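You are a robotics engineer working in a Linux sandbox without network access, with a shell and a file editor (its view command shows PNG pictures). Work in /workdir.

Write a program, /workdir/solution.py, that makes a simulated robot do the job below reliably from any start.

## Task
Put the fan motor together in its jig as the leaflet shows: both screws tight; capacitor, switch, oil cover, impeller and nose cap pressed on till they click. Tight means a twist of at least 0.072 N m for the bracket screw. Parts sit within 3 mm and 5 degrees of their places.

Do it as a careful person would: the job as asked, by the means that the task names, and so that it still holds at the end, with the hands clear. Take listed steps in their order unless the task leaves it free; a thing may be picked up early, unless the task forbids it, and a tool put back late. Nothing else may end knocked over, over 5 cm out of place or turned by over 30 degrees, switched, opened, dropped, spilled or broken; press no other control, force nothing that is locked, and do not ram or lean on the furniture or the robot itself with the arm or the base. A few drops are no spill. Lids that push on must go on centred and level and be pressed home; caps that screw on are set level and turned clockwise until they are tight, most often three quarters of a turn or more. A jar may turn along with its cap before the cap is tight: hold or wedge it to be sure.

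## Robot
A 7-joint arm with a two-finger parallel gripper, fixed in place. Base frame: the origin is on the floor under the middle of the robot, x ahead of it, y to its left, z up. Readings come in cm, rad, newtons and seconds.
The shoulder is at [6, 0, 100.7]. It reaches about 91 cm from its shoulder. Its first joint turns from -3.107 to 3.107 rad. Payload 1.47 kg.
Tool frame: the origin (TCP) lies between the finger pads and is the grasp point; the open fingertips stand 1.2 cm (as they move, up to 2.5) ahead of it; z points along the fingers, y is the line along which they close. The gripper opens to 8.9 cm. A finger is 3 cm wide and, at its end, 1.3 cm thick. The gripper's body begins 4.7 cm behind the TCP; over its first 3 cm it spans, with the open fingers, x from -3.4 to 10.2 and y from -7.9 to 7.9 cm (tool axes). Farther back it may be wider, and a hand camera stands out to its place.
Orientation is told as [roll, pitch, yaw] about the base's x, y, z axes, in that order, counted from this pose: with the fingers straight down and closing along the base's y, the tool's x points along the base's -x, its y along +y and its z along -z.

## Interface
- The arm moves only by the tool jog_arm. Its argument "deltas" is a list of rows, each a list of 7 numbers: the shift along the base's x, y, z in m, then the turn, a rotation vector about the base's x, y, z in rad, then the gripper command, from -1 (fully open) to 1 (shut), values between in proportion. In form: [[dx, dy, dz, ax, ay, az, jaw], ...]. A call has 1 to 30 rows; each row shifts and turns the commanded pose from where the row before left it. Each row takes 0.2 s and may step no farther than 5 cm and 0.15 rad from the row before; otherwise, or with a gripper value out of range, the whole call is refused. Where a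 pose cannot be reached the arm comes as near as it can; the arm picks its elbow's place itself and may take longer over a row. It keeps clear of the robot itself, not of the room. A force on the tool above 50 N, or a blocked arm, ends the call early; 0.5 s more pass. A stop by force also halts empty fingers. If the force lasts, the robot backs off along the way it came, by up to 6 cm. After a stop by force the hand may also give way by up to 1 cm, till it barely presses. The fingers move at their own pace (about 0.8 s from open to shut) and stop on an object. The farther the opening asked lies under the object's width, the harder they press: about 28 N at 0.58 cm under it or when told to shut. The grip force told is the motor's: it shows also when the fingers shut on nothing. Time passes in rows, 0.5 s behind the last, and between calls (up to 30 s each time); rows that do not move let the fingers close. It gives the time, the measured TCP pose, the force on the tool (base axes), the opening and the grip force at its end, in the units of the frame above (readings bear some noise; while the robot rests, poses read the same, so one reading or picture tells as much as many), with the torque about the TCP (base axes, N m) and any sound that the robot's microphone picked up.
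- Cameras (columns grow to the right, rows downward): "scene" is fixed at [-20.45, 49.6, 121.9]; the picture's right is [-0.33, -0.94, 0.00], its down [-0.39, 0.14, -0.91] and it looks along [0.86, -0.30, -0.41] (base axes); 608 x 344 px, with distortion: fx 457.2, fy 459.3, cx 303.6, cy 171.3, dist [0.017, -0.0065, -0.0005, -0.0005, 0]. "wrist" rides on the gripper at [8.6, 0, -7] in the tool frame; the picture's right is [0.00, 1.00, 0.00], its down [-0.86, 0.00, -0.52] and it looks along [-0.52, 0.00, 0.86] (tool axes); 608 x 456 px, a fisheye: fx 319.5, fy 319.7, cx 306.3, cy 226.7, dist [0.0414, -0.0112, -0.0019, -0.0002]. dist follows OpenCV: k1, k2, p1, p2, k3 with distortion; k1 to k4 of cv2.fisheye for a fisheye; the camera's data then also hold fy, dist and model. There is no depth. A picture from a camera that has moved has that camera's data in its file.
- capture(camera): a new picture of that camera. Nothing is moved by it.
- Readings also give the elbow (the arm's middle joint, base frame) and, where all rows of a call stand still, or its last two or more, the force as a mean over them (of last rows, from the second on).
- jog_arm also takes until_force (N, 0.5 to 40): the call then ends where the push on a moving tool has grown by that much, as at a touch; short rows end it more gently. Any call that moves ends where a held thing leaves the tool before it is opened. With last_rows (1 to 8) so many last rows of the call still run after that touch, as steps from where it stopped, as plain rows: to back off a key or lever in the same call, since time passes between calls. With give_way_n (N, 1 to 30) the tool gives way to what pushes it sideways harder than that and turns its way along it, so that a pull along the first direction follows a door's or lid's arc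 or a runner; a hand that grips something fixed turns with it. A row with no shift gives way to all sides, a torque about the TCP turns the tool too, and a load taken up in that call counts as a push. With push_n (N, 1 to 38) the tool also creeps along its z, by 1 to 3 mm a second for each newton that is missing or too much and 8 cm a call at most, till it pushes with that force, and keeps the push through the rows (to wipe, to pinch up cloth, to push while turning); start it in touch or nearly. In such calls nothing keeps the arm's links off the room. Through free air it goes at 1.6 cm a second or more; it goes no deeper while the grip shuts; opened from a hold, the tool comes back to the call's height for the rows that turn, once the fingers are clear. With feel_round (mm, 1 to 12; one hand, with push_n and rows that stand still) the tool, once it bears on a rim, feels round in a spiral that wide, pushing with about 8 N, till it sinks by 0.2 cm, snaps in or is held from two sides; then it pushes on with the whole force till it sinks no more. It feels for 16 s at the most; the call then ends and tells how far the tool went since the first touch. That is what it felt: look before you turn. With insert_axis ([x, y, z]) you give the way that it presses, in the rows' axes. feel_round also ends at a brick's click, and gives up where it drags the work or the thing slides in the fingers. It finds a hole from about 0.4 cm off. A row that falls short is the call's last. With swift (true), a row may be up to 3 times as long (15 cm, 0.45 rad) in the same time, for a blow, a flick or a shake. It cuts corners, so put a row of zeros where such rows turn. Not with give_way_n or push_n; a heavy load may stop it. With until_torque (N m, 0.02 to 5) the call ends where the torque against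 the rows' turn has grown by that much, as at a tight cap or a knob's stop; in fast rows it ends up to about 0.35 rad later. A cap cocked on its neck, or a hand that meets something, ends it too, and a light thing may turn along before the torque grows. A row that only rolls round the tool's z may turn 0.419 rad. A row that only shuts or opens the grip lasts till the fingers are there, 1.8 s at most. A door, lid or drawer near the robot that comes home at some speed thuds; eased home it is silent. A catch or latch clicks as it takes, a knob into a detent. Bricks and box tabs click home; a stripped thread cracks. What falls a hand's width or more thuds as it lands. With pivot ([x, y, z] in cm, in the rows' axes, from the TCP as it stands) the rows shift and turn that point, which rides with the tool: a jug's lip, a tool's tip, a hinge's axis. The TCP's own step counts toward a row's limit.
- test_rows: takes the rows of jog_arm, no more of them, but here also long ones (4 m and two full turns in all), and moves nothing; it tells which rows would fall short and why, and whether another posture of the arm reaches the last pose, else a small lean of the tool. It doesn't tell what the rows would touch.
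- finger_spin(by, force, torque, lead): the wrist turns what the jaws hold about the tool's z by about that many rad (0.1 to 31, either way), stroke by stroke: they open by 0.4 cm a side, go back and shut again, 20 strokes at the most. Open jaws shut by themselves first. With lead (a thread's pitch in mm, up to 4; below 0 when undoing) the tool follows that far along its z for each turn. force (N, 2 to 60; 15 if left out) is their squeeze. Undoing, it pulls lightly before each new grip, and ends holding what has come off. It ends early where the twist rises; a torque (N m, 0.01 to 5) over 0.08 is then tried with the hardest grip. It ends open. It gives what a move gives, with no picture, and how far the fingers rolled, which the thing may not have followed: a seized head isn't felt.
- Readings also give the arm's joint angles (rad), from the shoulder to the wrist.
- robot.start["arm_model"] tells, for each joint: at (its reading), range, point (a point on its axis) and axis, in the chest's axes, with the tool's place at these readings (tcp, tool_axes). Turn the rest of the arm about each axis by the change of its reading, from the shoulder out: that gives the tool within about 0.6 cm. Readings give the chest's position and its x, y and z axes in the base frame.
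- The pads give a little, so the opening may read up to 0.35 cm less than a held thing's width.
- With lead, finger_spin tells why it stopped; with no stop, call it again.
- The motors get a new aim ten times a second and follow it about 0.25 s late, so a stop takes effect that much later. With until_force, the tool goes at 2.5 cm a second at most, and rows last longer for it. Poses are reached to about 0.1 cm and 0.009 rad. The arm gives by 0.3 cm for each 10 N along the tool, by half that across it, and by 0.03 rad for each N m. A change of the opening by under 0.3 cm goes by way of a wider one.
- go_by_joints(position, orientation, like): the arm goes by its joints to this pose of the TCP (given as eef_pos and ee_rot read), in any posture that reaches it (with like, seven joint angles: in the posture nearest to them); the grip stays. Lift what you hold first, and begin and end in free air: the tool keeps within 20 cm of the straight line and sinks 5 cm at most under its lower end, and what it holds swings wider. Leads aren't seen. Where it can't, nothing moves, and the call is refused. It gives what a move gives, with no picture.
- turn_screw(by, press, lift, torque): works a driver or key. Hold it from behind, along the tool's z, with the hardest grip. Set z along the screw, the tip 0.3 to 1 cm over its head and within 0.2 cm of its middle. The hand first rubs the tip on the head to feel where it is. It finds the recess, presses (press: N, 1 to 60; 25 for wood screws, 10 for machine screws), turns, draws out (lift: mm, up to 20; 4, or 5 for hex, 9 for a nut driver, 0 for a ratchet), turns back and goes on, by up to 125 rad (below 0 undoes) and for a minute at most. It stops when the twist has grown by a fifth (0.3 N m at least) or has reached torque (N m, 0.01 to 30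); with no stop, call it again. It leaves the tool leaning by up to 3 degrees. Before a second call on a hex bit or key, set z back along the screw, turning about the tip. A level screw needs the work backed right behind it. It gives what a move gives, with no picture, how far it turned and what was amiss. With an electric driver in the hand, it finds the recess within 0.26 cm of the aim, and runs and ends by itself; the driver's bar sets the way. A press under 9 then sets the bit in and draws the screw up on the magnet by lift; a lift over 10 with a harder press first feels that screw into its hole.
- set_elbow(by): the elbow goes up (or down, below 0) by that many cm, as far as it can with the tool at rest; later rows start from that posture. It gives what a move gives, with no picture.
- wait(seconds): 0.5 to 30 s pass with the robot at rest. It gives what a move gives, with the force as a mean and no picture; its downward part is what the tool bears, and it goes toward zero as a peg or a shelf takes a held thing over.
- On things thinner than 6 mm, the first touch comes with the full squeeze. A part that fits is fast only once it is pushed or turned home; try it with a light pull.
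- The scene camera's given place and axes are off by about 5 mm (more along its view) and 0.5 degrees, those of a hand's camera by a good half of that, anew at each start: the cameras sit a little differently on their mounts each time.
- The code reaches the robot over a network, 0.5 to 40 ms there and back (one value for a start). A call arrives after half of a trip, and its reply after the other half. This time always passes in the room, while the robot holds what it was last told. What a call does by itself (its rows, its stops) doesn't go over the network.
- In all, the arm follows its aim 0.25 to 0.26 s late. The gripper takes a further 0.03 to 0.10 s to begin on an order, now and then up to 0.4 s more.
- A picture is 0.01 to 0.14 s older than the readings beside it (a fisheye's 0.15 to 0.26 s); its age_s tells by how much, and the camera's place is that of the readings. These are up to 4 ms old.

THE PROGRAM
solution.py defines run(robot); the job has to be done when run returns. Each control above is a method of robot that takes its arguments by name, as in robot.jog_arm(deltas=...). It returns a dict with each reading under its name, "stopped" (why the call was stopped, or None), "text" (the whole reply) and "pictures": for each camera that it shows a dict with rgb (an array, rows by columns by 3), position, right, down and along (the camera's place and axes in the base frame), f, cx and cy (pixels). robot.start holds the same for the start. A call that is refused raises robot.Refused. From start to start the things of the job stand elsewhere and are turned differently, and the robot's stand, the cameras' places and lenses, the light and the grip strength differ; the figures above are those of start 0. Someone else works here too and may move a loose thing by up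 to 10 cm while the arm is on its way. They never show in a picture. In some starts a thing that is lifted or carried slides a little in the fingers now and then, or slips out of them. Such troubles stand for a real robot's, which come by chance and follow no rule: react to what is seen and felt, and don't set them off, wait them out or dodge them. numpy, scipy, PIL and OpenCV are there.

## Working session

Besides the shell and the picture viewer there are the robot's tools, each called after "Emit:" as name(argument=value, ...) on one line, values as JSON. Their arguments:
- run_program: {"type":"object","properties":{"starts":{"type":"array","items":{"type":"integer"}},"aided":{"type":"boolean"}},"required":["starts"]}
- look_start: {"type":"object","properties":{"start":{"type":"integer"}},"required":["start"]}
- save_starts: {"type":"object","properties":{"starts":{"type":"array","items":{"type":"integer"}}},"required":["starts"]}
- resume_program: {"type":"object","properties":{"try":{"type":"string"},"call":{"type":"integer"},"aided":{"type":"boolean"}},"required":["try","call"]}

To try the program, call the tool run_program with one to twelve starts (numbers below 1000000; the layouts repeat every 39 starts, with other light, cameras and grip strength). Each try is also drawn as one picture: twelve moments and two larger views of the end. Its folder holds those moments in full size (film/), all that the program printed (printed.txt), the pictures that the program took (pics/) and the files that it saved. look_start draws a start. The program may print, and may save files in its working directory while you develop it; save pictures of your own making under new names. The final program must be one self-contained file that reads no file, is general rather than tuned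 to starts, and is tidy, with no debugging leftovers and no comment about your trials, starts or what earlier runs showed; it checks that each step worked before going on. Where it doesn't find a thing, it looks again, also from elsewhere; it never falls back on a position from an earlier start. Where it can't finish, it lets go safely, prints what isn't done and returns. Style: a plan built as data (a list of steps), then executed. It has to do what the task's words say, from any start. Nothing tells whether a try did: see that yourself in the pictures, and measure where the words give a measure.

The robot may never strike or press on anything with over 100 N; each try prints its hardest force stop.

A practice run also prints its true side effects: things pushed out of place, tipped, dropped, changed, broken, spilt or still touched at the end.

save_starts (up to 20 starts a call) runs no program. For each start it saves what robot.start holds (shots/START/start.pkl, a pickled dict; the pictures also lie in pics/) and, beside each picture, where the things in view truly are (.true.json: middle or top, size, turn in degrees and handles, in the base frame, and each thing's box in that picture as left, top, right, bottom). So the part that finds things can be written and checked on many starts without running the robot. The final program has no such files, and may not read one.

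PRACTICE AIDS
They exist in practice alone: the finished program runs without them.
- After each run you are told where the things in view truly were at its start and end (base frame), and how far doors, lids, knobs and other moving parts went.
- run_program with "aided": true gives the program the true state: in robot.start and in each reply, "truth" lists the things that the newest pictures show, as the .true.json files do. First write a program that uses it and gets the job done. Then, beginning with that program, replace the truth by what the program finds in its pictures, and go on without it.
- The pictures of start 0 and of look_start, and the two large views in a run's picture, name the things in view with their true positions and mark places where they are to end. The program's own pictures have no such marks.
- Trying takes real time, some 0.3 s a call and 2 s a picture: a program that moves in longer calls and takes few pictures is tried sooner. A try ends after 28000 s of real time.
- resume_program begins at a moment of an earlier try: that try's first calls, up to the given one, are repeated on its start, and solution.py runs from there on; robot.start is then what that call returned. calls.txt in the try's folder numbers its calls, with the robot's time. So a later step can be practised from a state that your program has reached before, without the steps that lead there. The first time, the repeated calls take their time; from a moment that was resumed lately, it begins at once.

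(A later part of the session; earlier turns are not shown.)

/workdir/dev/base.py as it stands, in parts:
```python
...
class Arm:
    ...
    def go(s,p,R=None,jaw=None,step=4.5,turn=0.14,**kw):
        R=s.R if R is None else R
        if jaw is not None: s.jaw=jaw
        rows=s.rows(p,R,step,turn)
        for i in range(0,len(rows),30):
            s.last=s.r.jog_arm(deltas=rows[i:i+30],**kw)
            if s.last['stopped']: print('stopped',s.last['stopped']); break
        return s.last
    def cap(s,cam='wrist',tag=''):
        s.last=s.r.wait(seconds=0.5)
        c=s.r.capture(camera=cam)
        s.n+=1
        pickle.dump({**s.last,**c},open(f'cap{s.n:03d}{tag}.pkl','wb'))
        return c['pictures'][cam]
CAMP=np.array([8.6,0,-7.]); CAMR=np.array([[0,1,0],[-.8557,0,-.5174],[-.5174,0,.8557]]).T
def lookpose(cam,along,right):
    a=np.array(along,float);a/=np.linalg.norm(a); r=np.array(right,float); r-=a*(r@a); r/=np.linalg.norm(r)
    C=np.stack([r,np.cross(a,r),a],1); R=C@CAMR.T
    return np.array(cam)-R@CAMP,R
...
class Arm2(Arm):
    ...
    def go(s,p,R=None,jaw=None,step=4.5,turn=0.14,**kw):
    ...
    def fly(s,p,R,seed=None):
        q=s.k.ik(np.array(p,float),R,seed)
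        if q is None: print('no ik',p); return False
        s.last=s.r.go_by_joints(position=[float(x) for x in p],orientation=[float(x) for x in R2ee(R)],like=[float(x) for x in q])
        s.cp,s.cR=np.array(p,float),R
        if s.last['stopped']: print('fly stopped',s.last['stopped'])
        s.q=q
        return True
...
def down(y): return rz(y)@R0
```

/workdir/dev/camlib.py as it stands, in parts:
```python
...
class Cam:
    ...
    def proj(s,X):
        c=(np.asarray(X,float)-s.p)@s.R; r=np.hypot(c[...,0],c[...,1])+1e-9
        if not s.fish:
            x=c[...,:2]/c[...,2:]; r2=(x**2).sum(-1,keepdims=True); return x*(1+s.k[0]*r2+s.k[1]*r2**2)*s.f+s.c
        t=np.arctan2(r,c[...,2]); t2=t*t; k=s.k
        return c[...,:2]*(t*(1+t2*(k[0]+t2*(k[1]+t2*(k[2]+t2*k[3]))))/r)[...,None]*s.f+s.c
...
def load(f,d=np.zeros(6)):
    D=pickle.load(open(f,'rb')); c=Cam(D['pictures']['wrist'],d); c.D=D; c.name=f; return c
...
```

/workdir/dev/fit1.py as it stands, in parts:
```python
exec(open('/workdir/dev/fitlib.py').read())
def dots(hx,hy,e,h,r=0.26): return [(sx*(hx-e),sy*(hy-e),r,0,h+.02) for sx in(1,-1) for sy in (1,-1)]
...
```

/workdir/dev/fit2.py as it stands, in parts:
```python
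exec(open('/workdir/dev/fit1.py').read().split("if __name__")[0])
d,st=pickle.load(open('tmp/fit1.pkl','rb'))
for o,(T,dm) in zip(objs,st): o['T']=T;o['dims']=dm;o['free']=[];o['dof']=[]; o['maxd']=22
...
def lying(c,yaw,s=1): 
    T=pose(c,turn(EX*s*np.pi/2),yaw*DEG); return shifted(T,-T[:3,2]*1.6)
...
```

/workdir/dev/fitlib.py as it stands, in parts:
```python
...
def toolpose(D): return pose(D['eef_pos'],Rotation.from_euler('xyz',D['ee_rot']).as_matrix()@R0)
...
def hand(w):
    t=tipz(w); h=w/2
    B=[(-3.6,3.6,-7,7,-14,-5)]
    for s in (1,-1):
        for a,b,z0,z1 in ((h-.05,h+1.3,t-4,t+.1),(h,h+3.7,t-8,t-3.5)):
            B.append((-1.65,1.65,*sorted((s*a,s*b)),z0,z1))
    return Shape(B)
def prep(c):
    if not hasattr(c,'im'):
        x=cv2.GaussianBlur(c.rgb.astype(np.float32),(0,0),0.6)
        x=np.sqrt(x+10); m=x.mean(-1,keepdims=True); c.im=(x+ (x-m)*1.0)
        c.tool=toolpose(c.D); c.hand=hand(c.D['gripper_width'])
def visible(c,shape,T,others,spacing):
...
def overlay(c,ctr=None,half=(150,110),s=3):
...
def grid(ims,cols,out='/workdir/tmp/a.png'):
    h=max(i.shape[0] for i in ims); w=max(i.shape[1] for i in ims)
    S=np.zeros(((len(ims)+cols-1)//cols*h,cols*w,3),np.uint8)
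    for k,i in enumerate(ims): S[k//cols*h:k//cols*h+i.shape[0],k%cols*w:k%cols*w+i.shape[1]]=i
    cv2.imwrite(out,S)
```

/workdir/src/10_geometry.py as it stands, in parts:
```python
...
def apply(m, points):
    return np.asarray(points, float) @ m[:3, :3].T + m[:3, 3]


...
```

View /workdir/tmp/a.png

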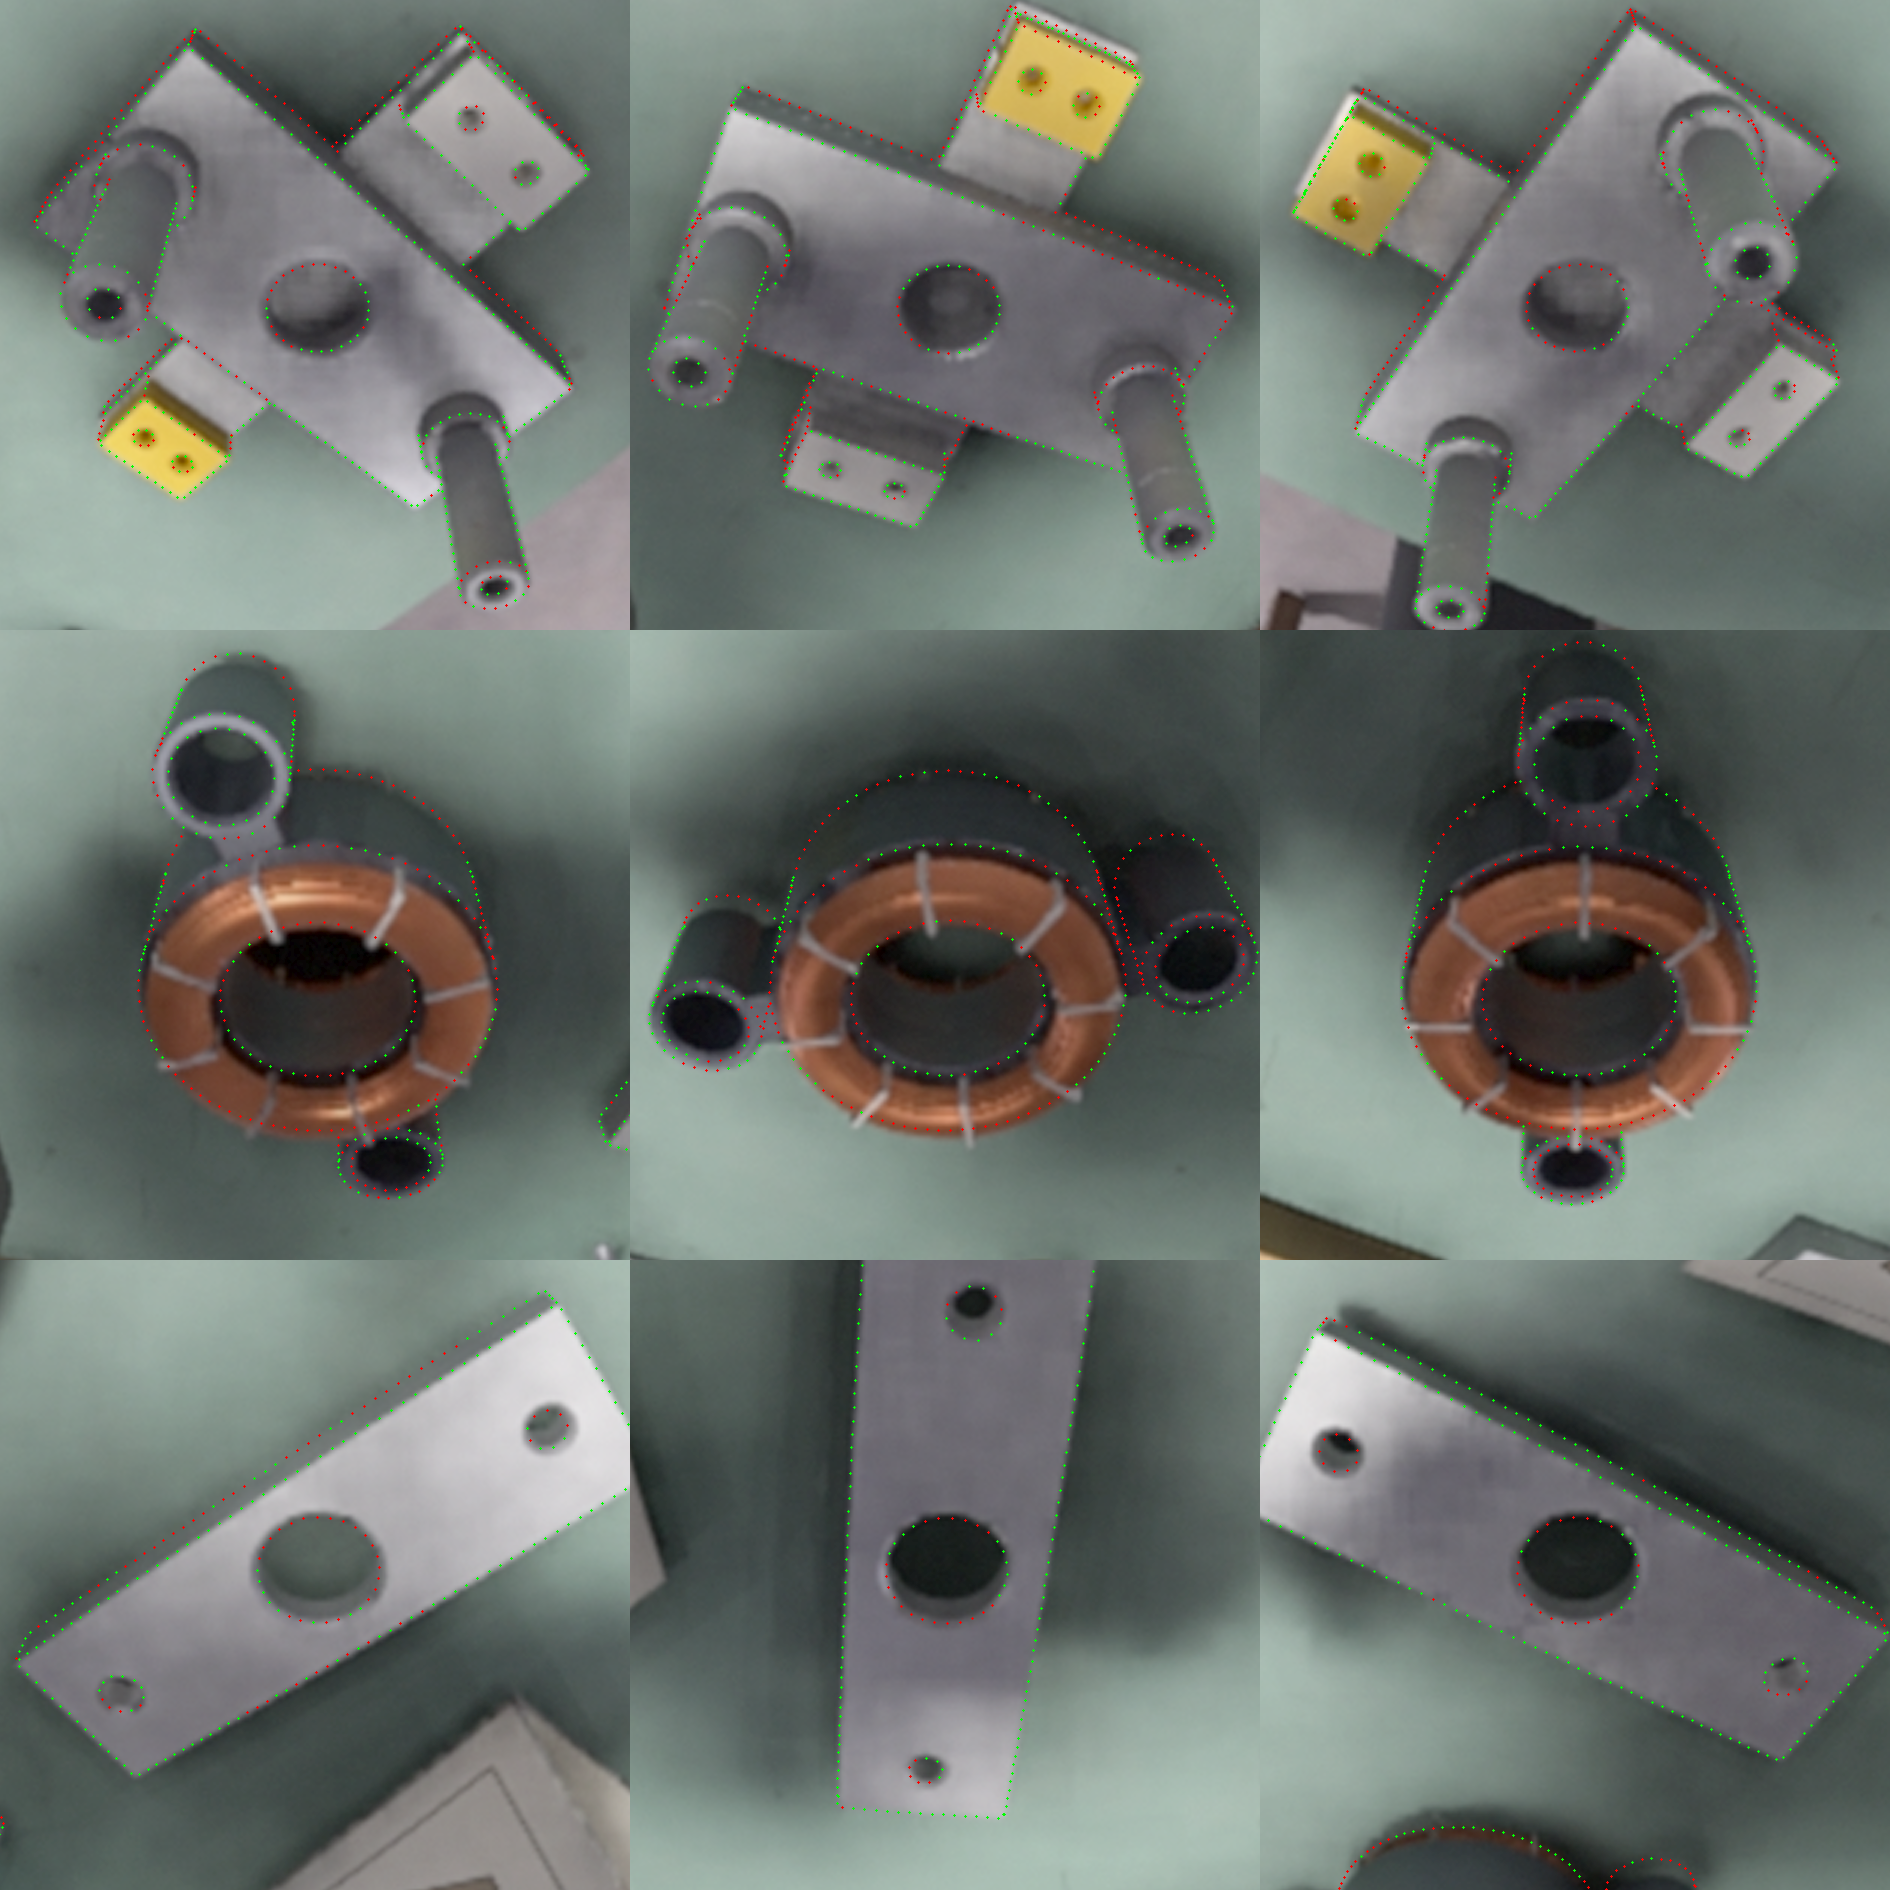

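View /workdir/tmp/b.png

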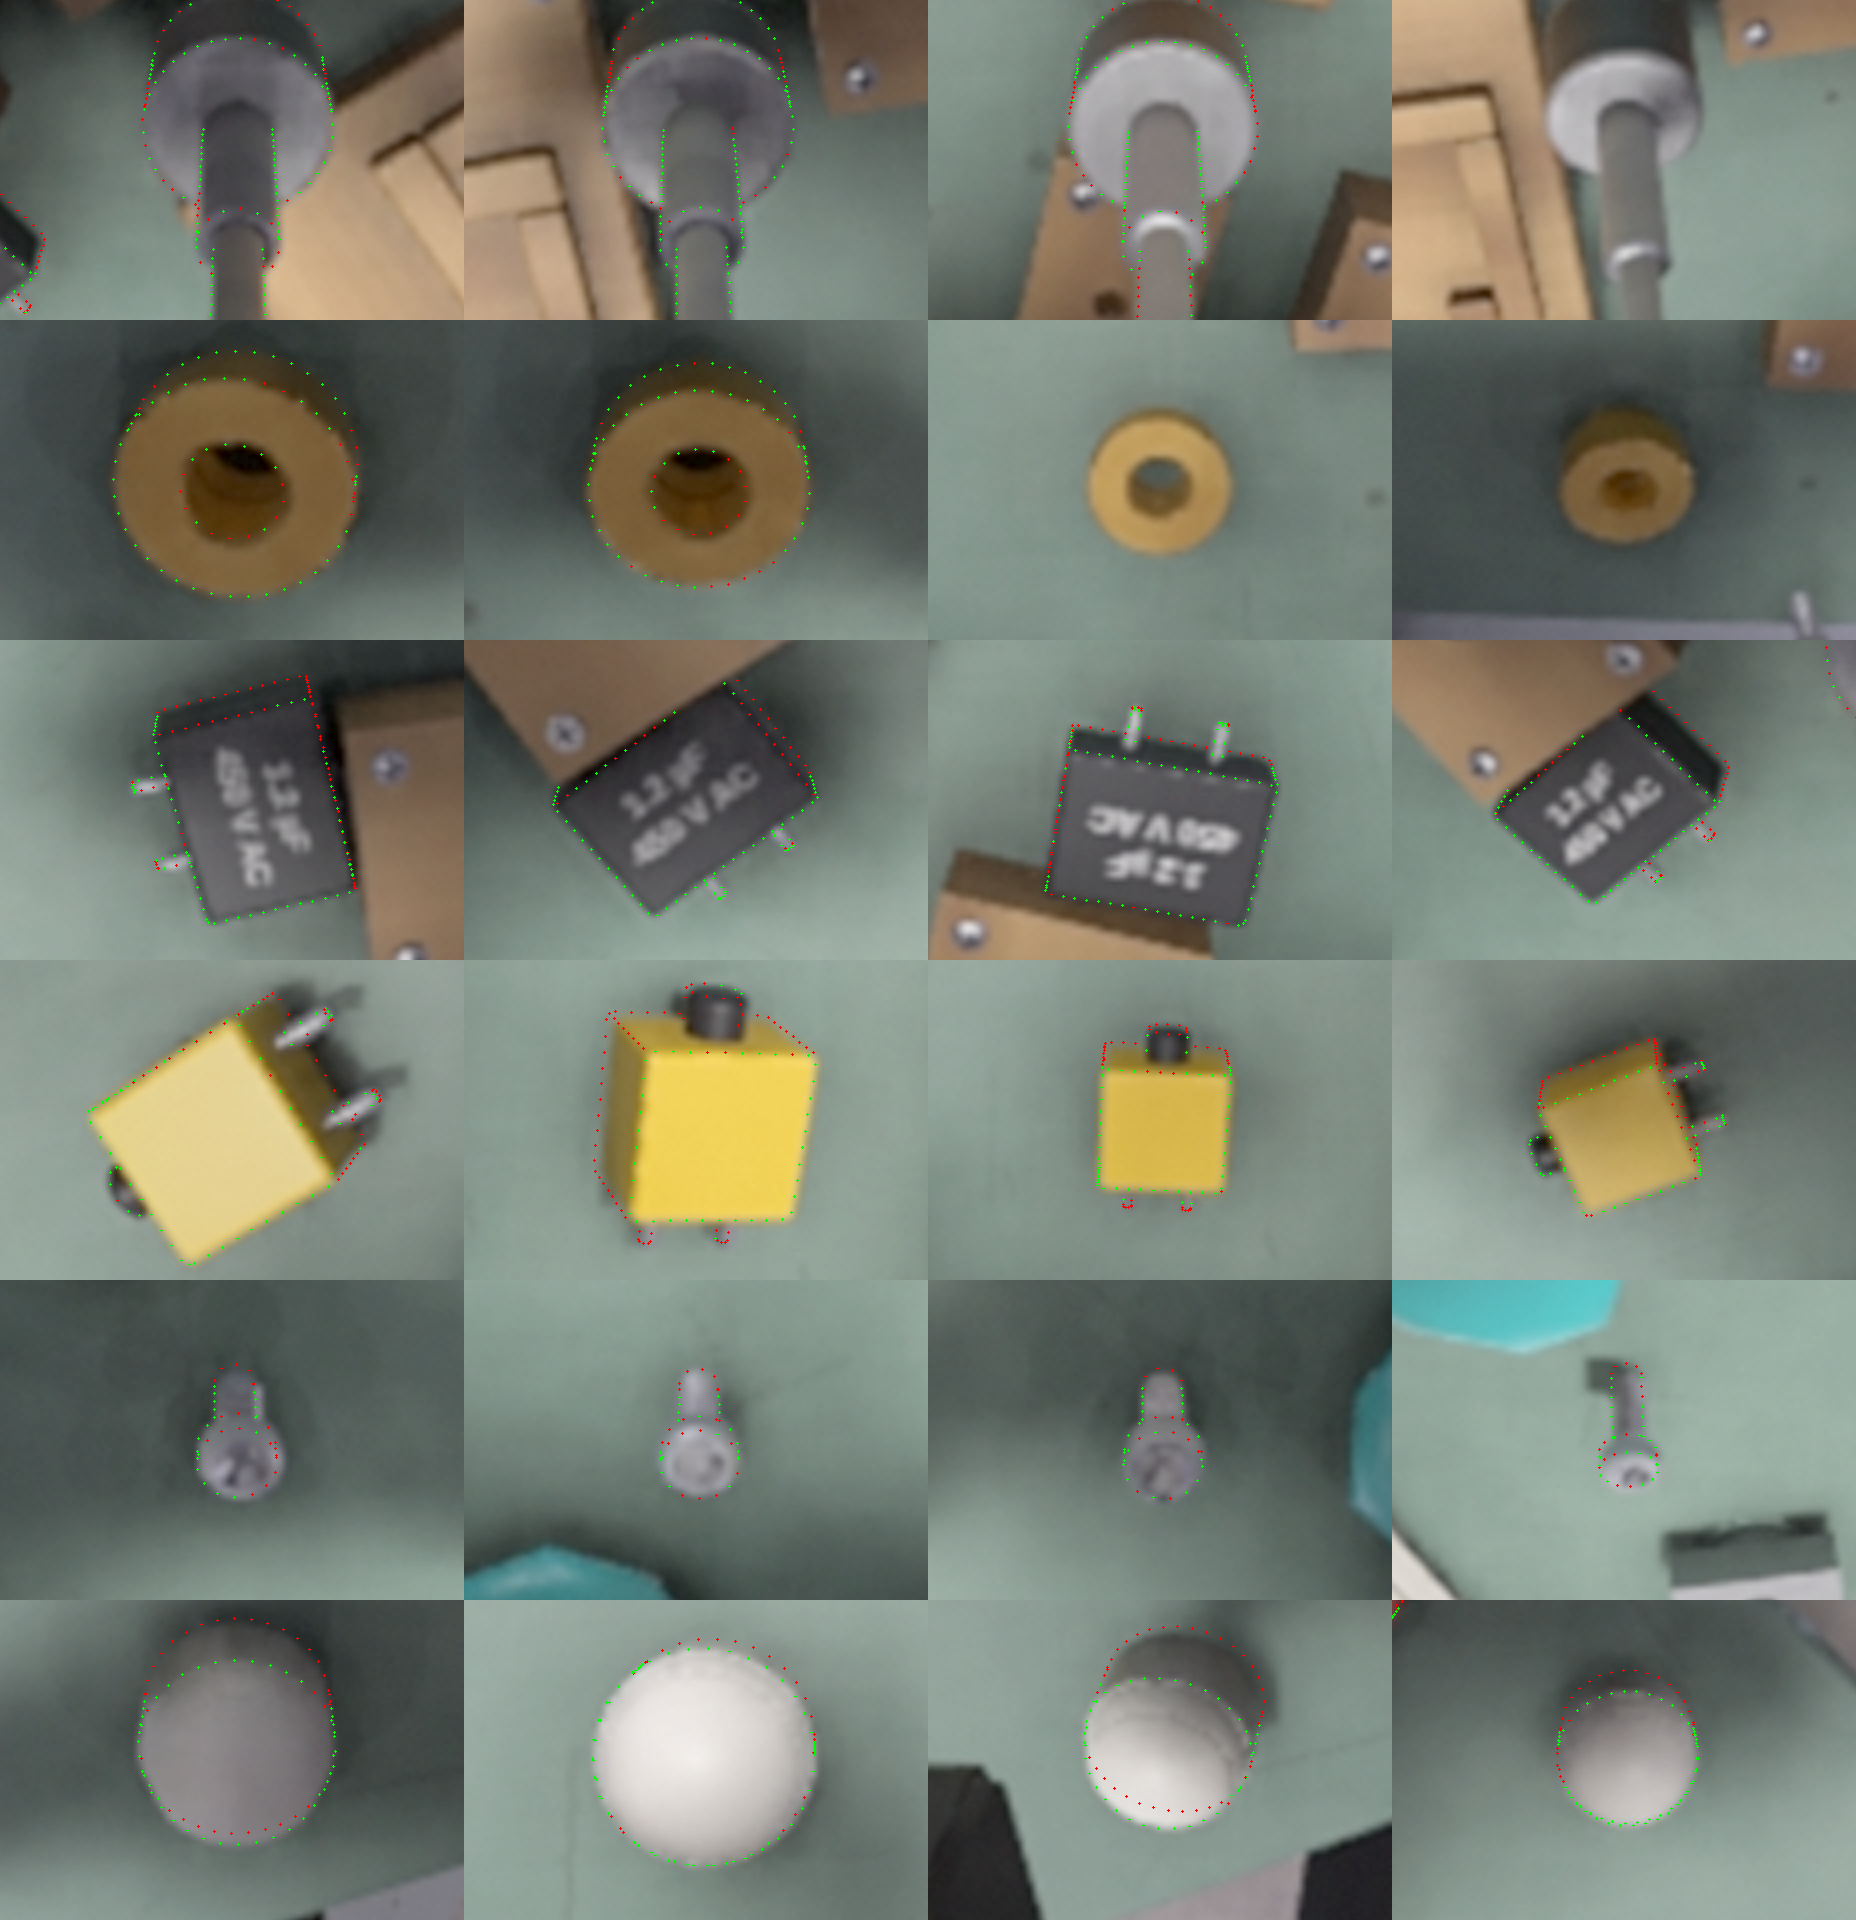

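```bash
cd /workdir
cat dev/base.py > solution.py; cat >> solution.py <<'E'
def run(robot):
    A=Arm2(robot)
    U=np.array([1,-1,0])/2**.5; V=np.array([1,1,0])/2**.5; Z=np.array([0,0,1.]); O=np.array([38.14,31.13,74])
    def b(u,v,z): return O+u*U+v*V+z*Z
    def tilt(R,ax,a): return Rot.from_rotvec(np.array(ax)*a).as_matrix()@R
    sc=robot.start['pictures']['scene']
    p=sc['position']+sc['along']*46+sc['down']*11
    y=np.arctan2(sc['along'][1],sc['along'][0])
    A.fly([30,35,103],down(np.pi+1.1))
    for dy,j in ((np.pi,-1),(-np.pi/2,-1),(-np.pi/2,0.6),(np.pi,0.6)):
        A.fly(p,down(y+dy)); A.go(p,jaw=j); A.go(p); A.cap('scene','_hand'); A.cap('wrist','_hand')
    A.go(p,jaw=-1)
    def look(t,dirn,el,dist,tag):
        # camera above the tool, looking along dirn, down by el
        d=np.array([np.cos(dirn),np.sin(dirn),0]); al=d*np.cos(el)-Z*np.sin(el); 
        q,R=lookpose(np.array(t)-al*dist,al,np.cross(d,Z))
        print(tag,q)
        if A.fly(q+[0,0,8],R):
            A.go(q,R); A.cap(tag=tag); A.go(q+[0,0,8],R)
    # oblique views with the camera on the low side
    for t,n,dirs,dist in (([38.8,58.9,75],'_top',(0.6,1.3),19),([32.5,52.1,76],'_stator',(1.5,0.4),18),([47.5,44.5,75],'_imp',(0.3,1.1),18),([47.1,28,77],'_rotor',(1.0,0.2),18),([55.9,13.9,75],'_flanged',(0.2,),18),([17.2,47.7,76],'_foot',(2.2,0.9),18)):
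        for dn in dirs:
            R=tilt(down(dn+0.0),[np.sin(dn),-np.cos(dn),0],0.3)
            cam=np.array(t)-np.array([np.cos(dn),np.sin(dn),0])*dist*0.88+Z*dist*0.52
            q=cam-R@CAMP; q[2]=max(q[2],79.5 if n not in('_rotor','_flanged','_foot') else 82)
            if A.fly([q[0],q[1],92],R):
                A.go(q,R); A.cap(tag=n); A.go([q[0],q[1],92],R)
    A.fly(b(0,0,26),down(np.pi+0.8)); A.go(A.cp,jaw=1)
    for v,z in ((6,20),(-8,20),(-11,20),(-18,20)):
        R=tilt(down(np.pi*0.75),-V,1.1)
        if A.fly(b(20,v,z),R):
            r=A.go(b(36,v,z),until_force=3,step=0.6)
            tip=A.p+A.R[:,2]*2.45; print('wall',v,(tip-O)@U,(tip-O)@V,tip[2],A.last['joint angles'])
            A.go(b(20,v,z)); A.cap(tag='_wall')
    A.fly(b(0,0,26),down(np.pi+0.8)); A.go(A.cp,jaw=-1)
    for u in (-25,0,15):
        A.fly(b(u,0,28),tilt(down(np.pi+0.785),U,0.7)); A.cap(tag='_leaf')
E
```

```text
(no output)
```

Emit:
run_program(starts=[3], aided=true)

```text
start 3: the program ran to its end; ended at 171 s after 118 calls; force stops 0; side effects: none; picture: runs/008_start3/film.png
truly, at the start (base frame, cm): motor foot bracket middle [17.2, 47.7, 76.8], turned 44.0 degrees; plain bush middle [29.6, 41.0, 74.8], turned -93.0 degrees; wound stator middle [32.5, 52.1, 75.8], turned -18.0 degrees; rotor middle [47.1, 28.0, 79.3], turned 175.0 degrees; shaft spacer middle [46.1, 13.2, 74.5], turned 61.0 degrees; motor top bracket middle [38.8, 58.9, 74.6], turned 121.0 degrees; flanged bush middle [55.9, 13.9, 74.8], turned 103.0 degrees; run capacitor middle [51.7, 33.0, 74.7], turned 50.0 degrees; bracket screw middle [45.1, 51.7, 75.0], turned 1.0 degrees; speed switch middle [48.4, 18.5, 74.7], turned 45.0 degrees; oil cover middle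 [66.8, 21.5, 74.6], turned -51.0 degrees; fan impeller middle [48.7, 44.0, 75.1], turned -45.0 degrees; nose cap middle [41.8, 15.9, 75.0], turned 18.0 degrees; green cross screwdriver middle [64.5, 31.6, 75.5], turned -45.0 degrees; leaflet middle [63.8, 53.8, 87.3], turned -46.0 degrees
truly, at the end (base frame, cm): motor foot bracket middle [17.2, 47.7, 76.8], turned 44.0 degrees; plain bush middle [29.6, 41.0, 74.8], turned -93.0 degrees; wound stator middle [32.5, 52.1, 75.8], turned -18.0 degrees; rotor middle [47.1, 28.0, 79.3], turned 175.0 degrees; shaft spacer middle [46.1, 13.2, 74.5], turned 61.0 degrees; motor top bracket middle [38.8, 58.9, 74.6], turned 121.0 degrees; flanged bush middle [55.9, 13.9, 74.8], turned 103.0 degrees; run capacitor middle [51.7, 33.0, 74.7], turned 50.0 degrees; bracket screw middle [45.1, 51.7, 75.0], turned 1.0 degrees; bracket screw middle [62.1, 14.0, 75.0], turned 152.0 degrees; speed switch middle [48.4, 18.5, 74.7], turned 45.0 degrees; oil cover middle [66.8, 21.5, 74.6], turned -51.0 degrees; fan impeller middle [48.7, 44.0, 75.1], turned -45.0 degrees; nose cap middle [41.8, 15.9, 75.0], turned 18.0 degrees; green cross screwdriver middle [64.5, 31.6, 75.5], turned -45.0 degrees; leaflet middle [63.8, 53.8, 87.3], turned -46.0 degrees
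stopped stopped in row 23: the force on the tool changed by as much as was asked; the commanded pose now lies on the row's line, as far along as the tool got
wall 6 34.40408942514877 5.9618608683977286 92.86432983250916 [0.588, 0.374, -0.099, 1.929, -1.344, 1.03, 2.169]
stopped stopped in row 15: the force on the tool changed by as much as was asked; the commanded pose now lies on the row's line, as far along as the tool got
wall -8 29.872646097479528 -7.9518664017022616 92.94651161121084 [0.609, -0.049, -0.096, 2.461, -1.429, 1.054, 2.311]
stopped stopped in row 15: the force on the tool changed by as much as was asked; the commanded pose now lies on the row's line, as far along as the tool got
wall -11 29.872646097479524 -11.00656769642815 92.93651161121083 [0.583, -0.143, -0.096, 2.562, -1.457, 1.042, 2.318]
stopped stopped in row 17: the force on the tool changed by as much as was asked; the commanded pose now lies on the row's line, as far along as the tool got
wall -18 31.385858405172694 -17.943541596734025 92.94651550842961 [0.504, -0.36, -0.159, 2.763, -1.573, 0.988, 2.293]
```

```bash
cd /workdir; cat > tmp/o.py <<'E'
exec(open('/workdir/dev/fitlib.py').read())
d=pickle.load(open('tmp/fit1.pkl','rb'))[0]
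ims=[]
for k,f in enumerate(sorted(glob.glob('runs/008_start3/cap*hand.pkl'))[::2]):
    D=pickle.load(open(f,'rb')); c=Cam(D['pictures']['scene']); T=toolpose(D); ax=1 if k in(0,3) else 0
    ppc=20; a=np.arange(-13,13,1/ppc); z=np.arange(-28,4,1/ppc); A_,Z_=np.meshgrid(a,z); P=np.zeros(A_.shape+(3,)); P[...,ax]=A_; P[...,2]=Z_
    uv=c.proj(apply(T,P)).astype(np.float32); im=cv2.remap(c.rgb[:,:,::-1].copy(),uv[...,0],uv[...,1],cv2.INTER_CUBIC); im=(255*(im/255.)**0.6).astype(np.uint8)
    for x in range(-12,13,2):
        cv2.putText(im,str(x),((x+13)*ppc-6,12),0,.35,(0,255,255),1)
        for zz in range(-26,4,2): cv2.circle(im,((x+13)*ppc,(zz+28)*ppc),1,(0,0,255),-1); cv2.putText(im,str(zz),(0,(zz+28)*ppc+4),0,.35,(0,255,255),1)
    ims.append(im); print(D['gripper_width'])
grid([ims[0],ims[3],ims[1]],3)
ims=[]
C={'top':[38.8,58.9,74.7],'stator':[32.5,52.1,76],'imp':[48.3,44.5,75],'rotor':[47.1,28,77],'flanged':[55.9,13.9,75],'foot':[17.2,47.7,76]}
for f in sorted(glob.glob('runs/008_start3/cap*.pkl')):
    n=f.split('_')[-1][:-4]
    if n in C:
        c=load(f,d); c.res=[]; ims.append(overlay(c,C[n],(105,62),3)[::-1,::-1])
grid(ims,3,'tmp/b.png')
E
python3 tmp/o.py
```

```text
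8.87
8.87
1.75
1.75
```

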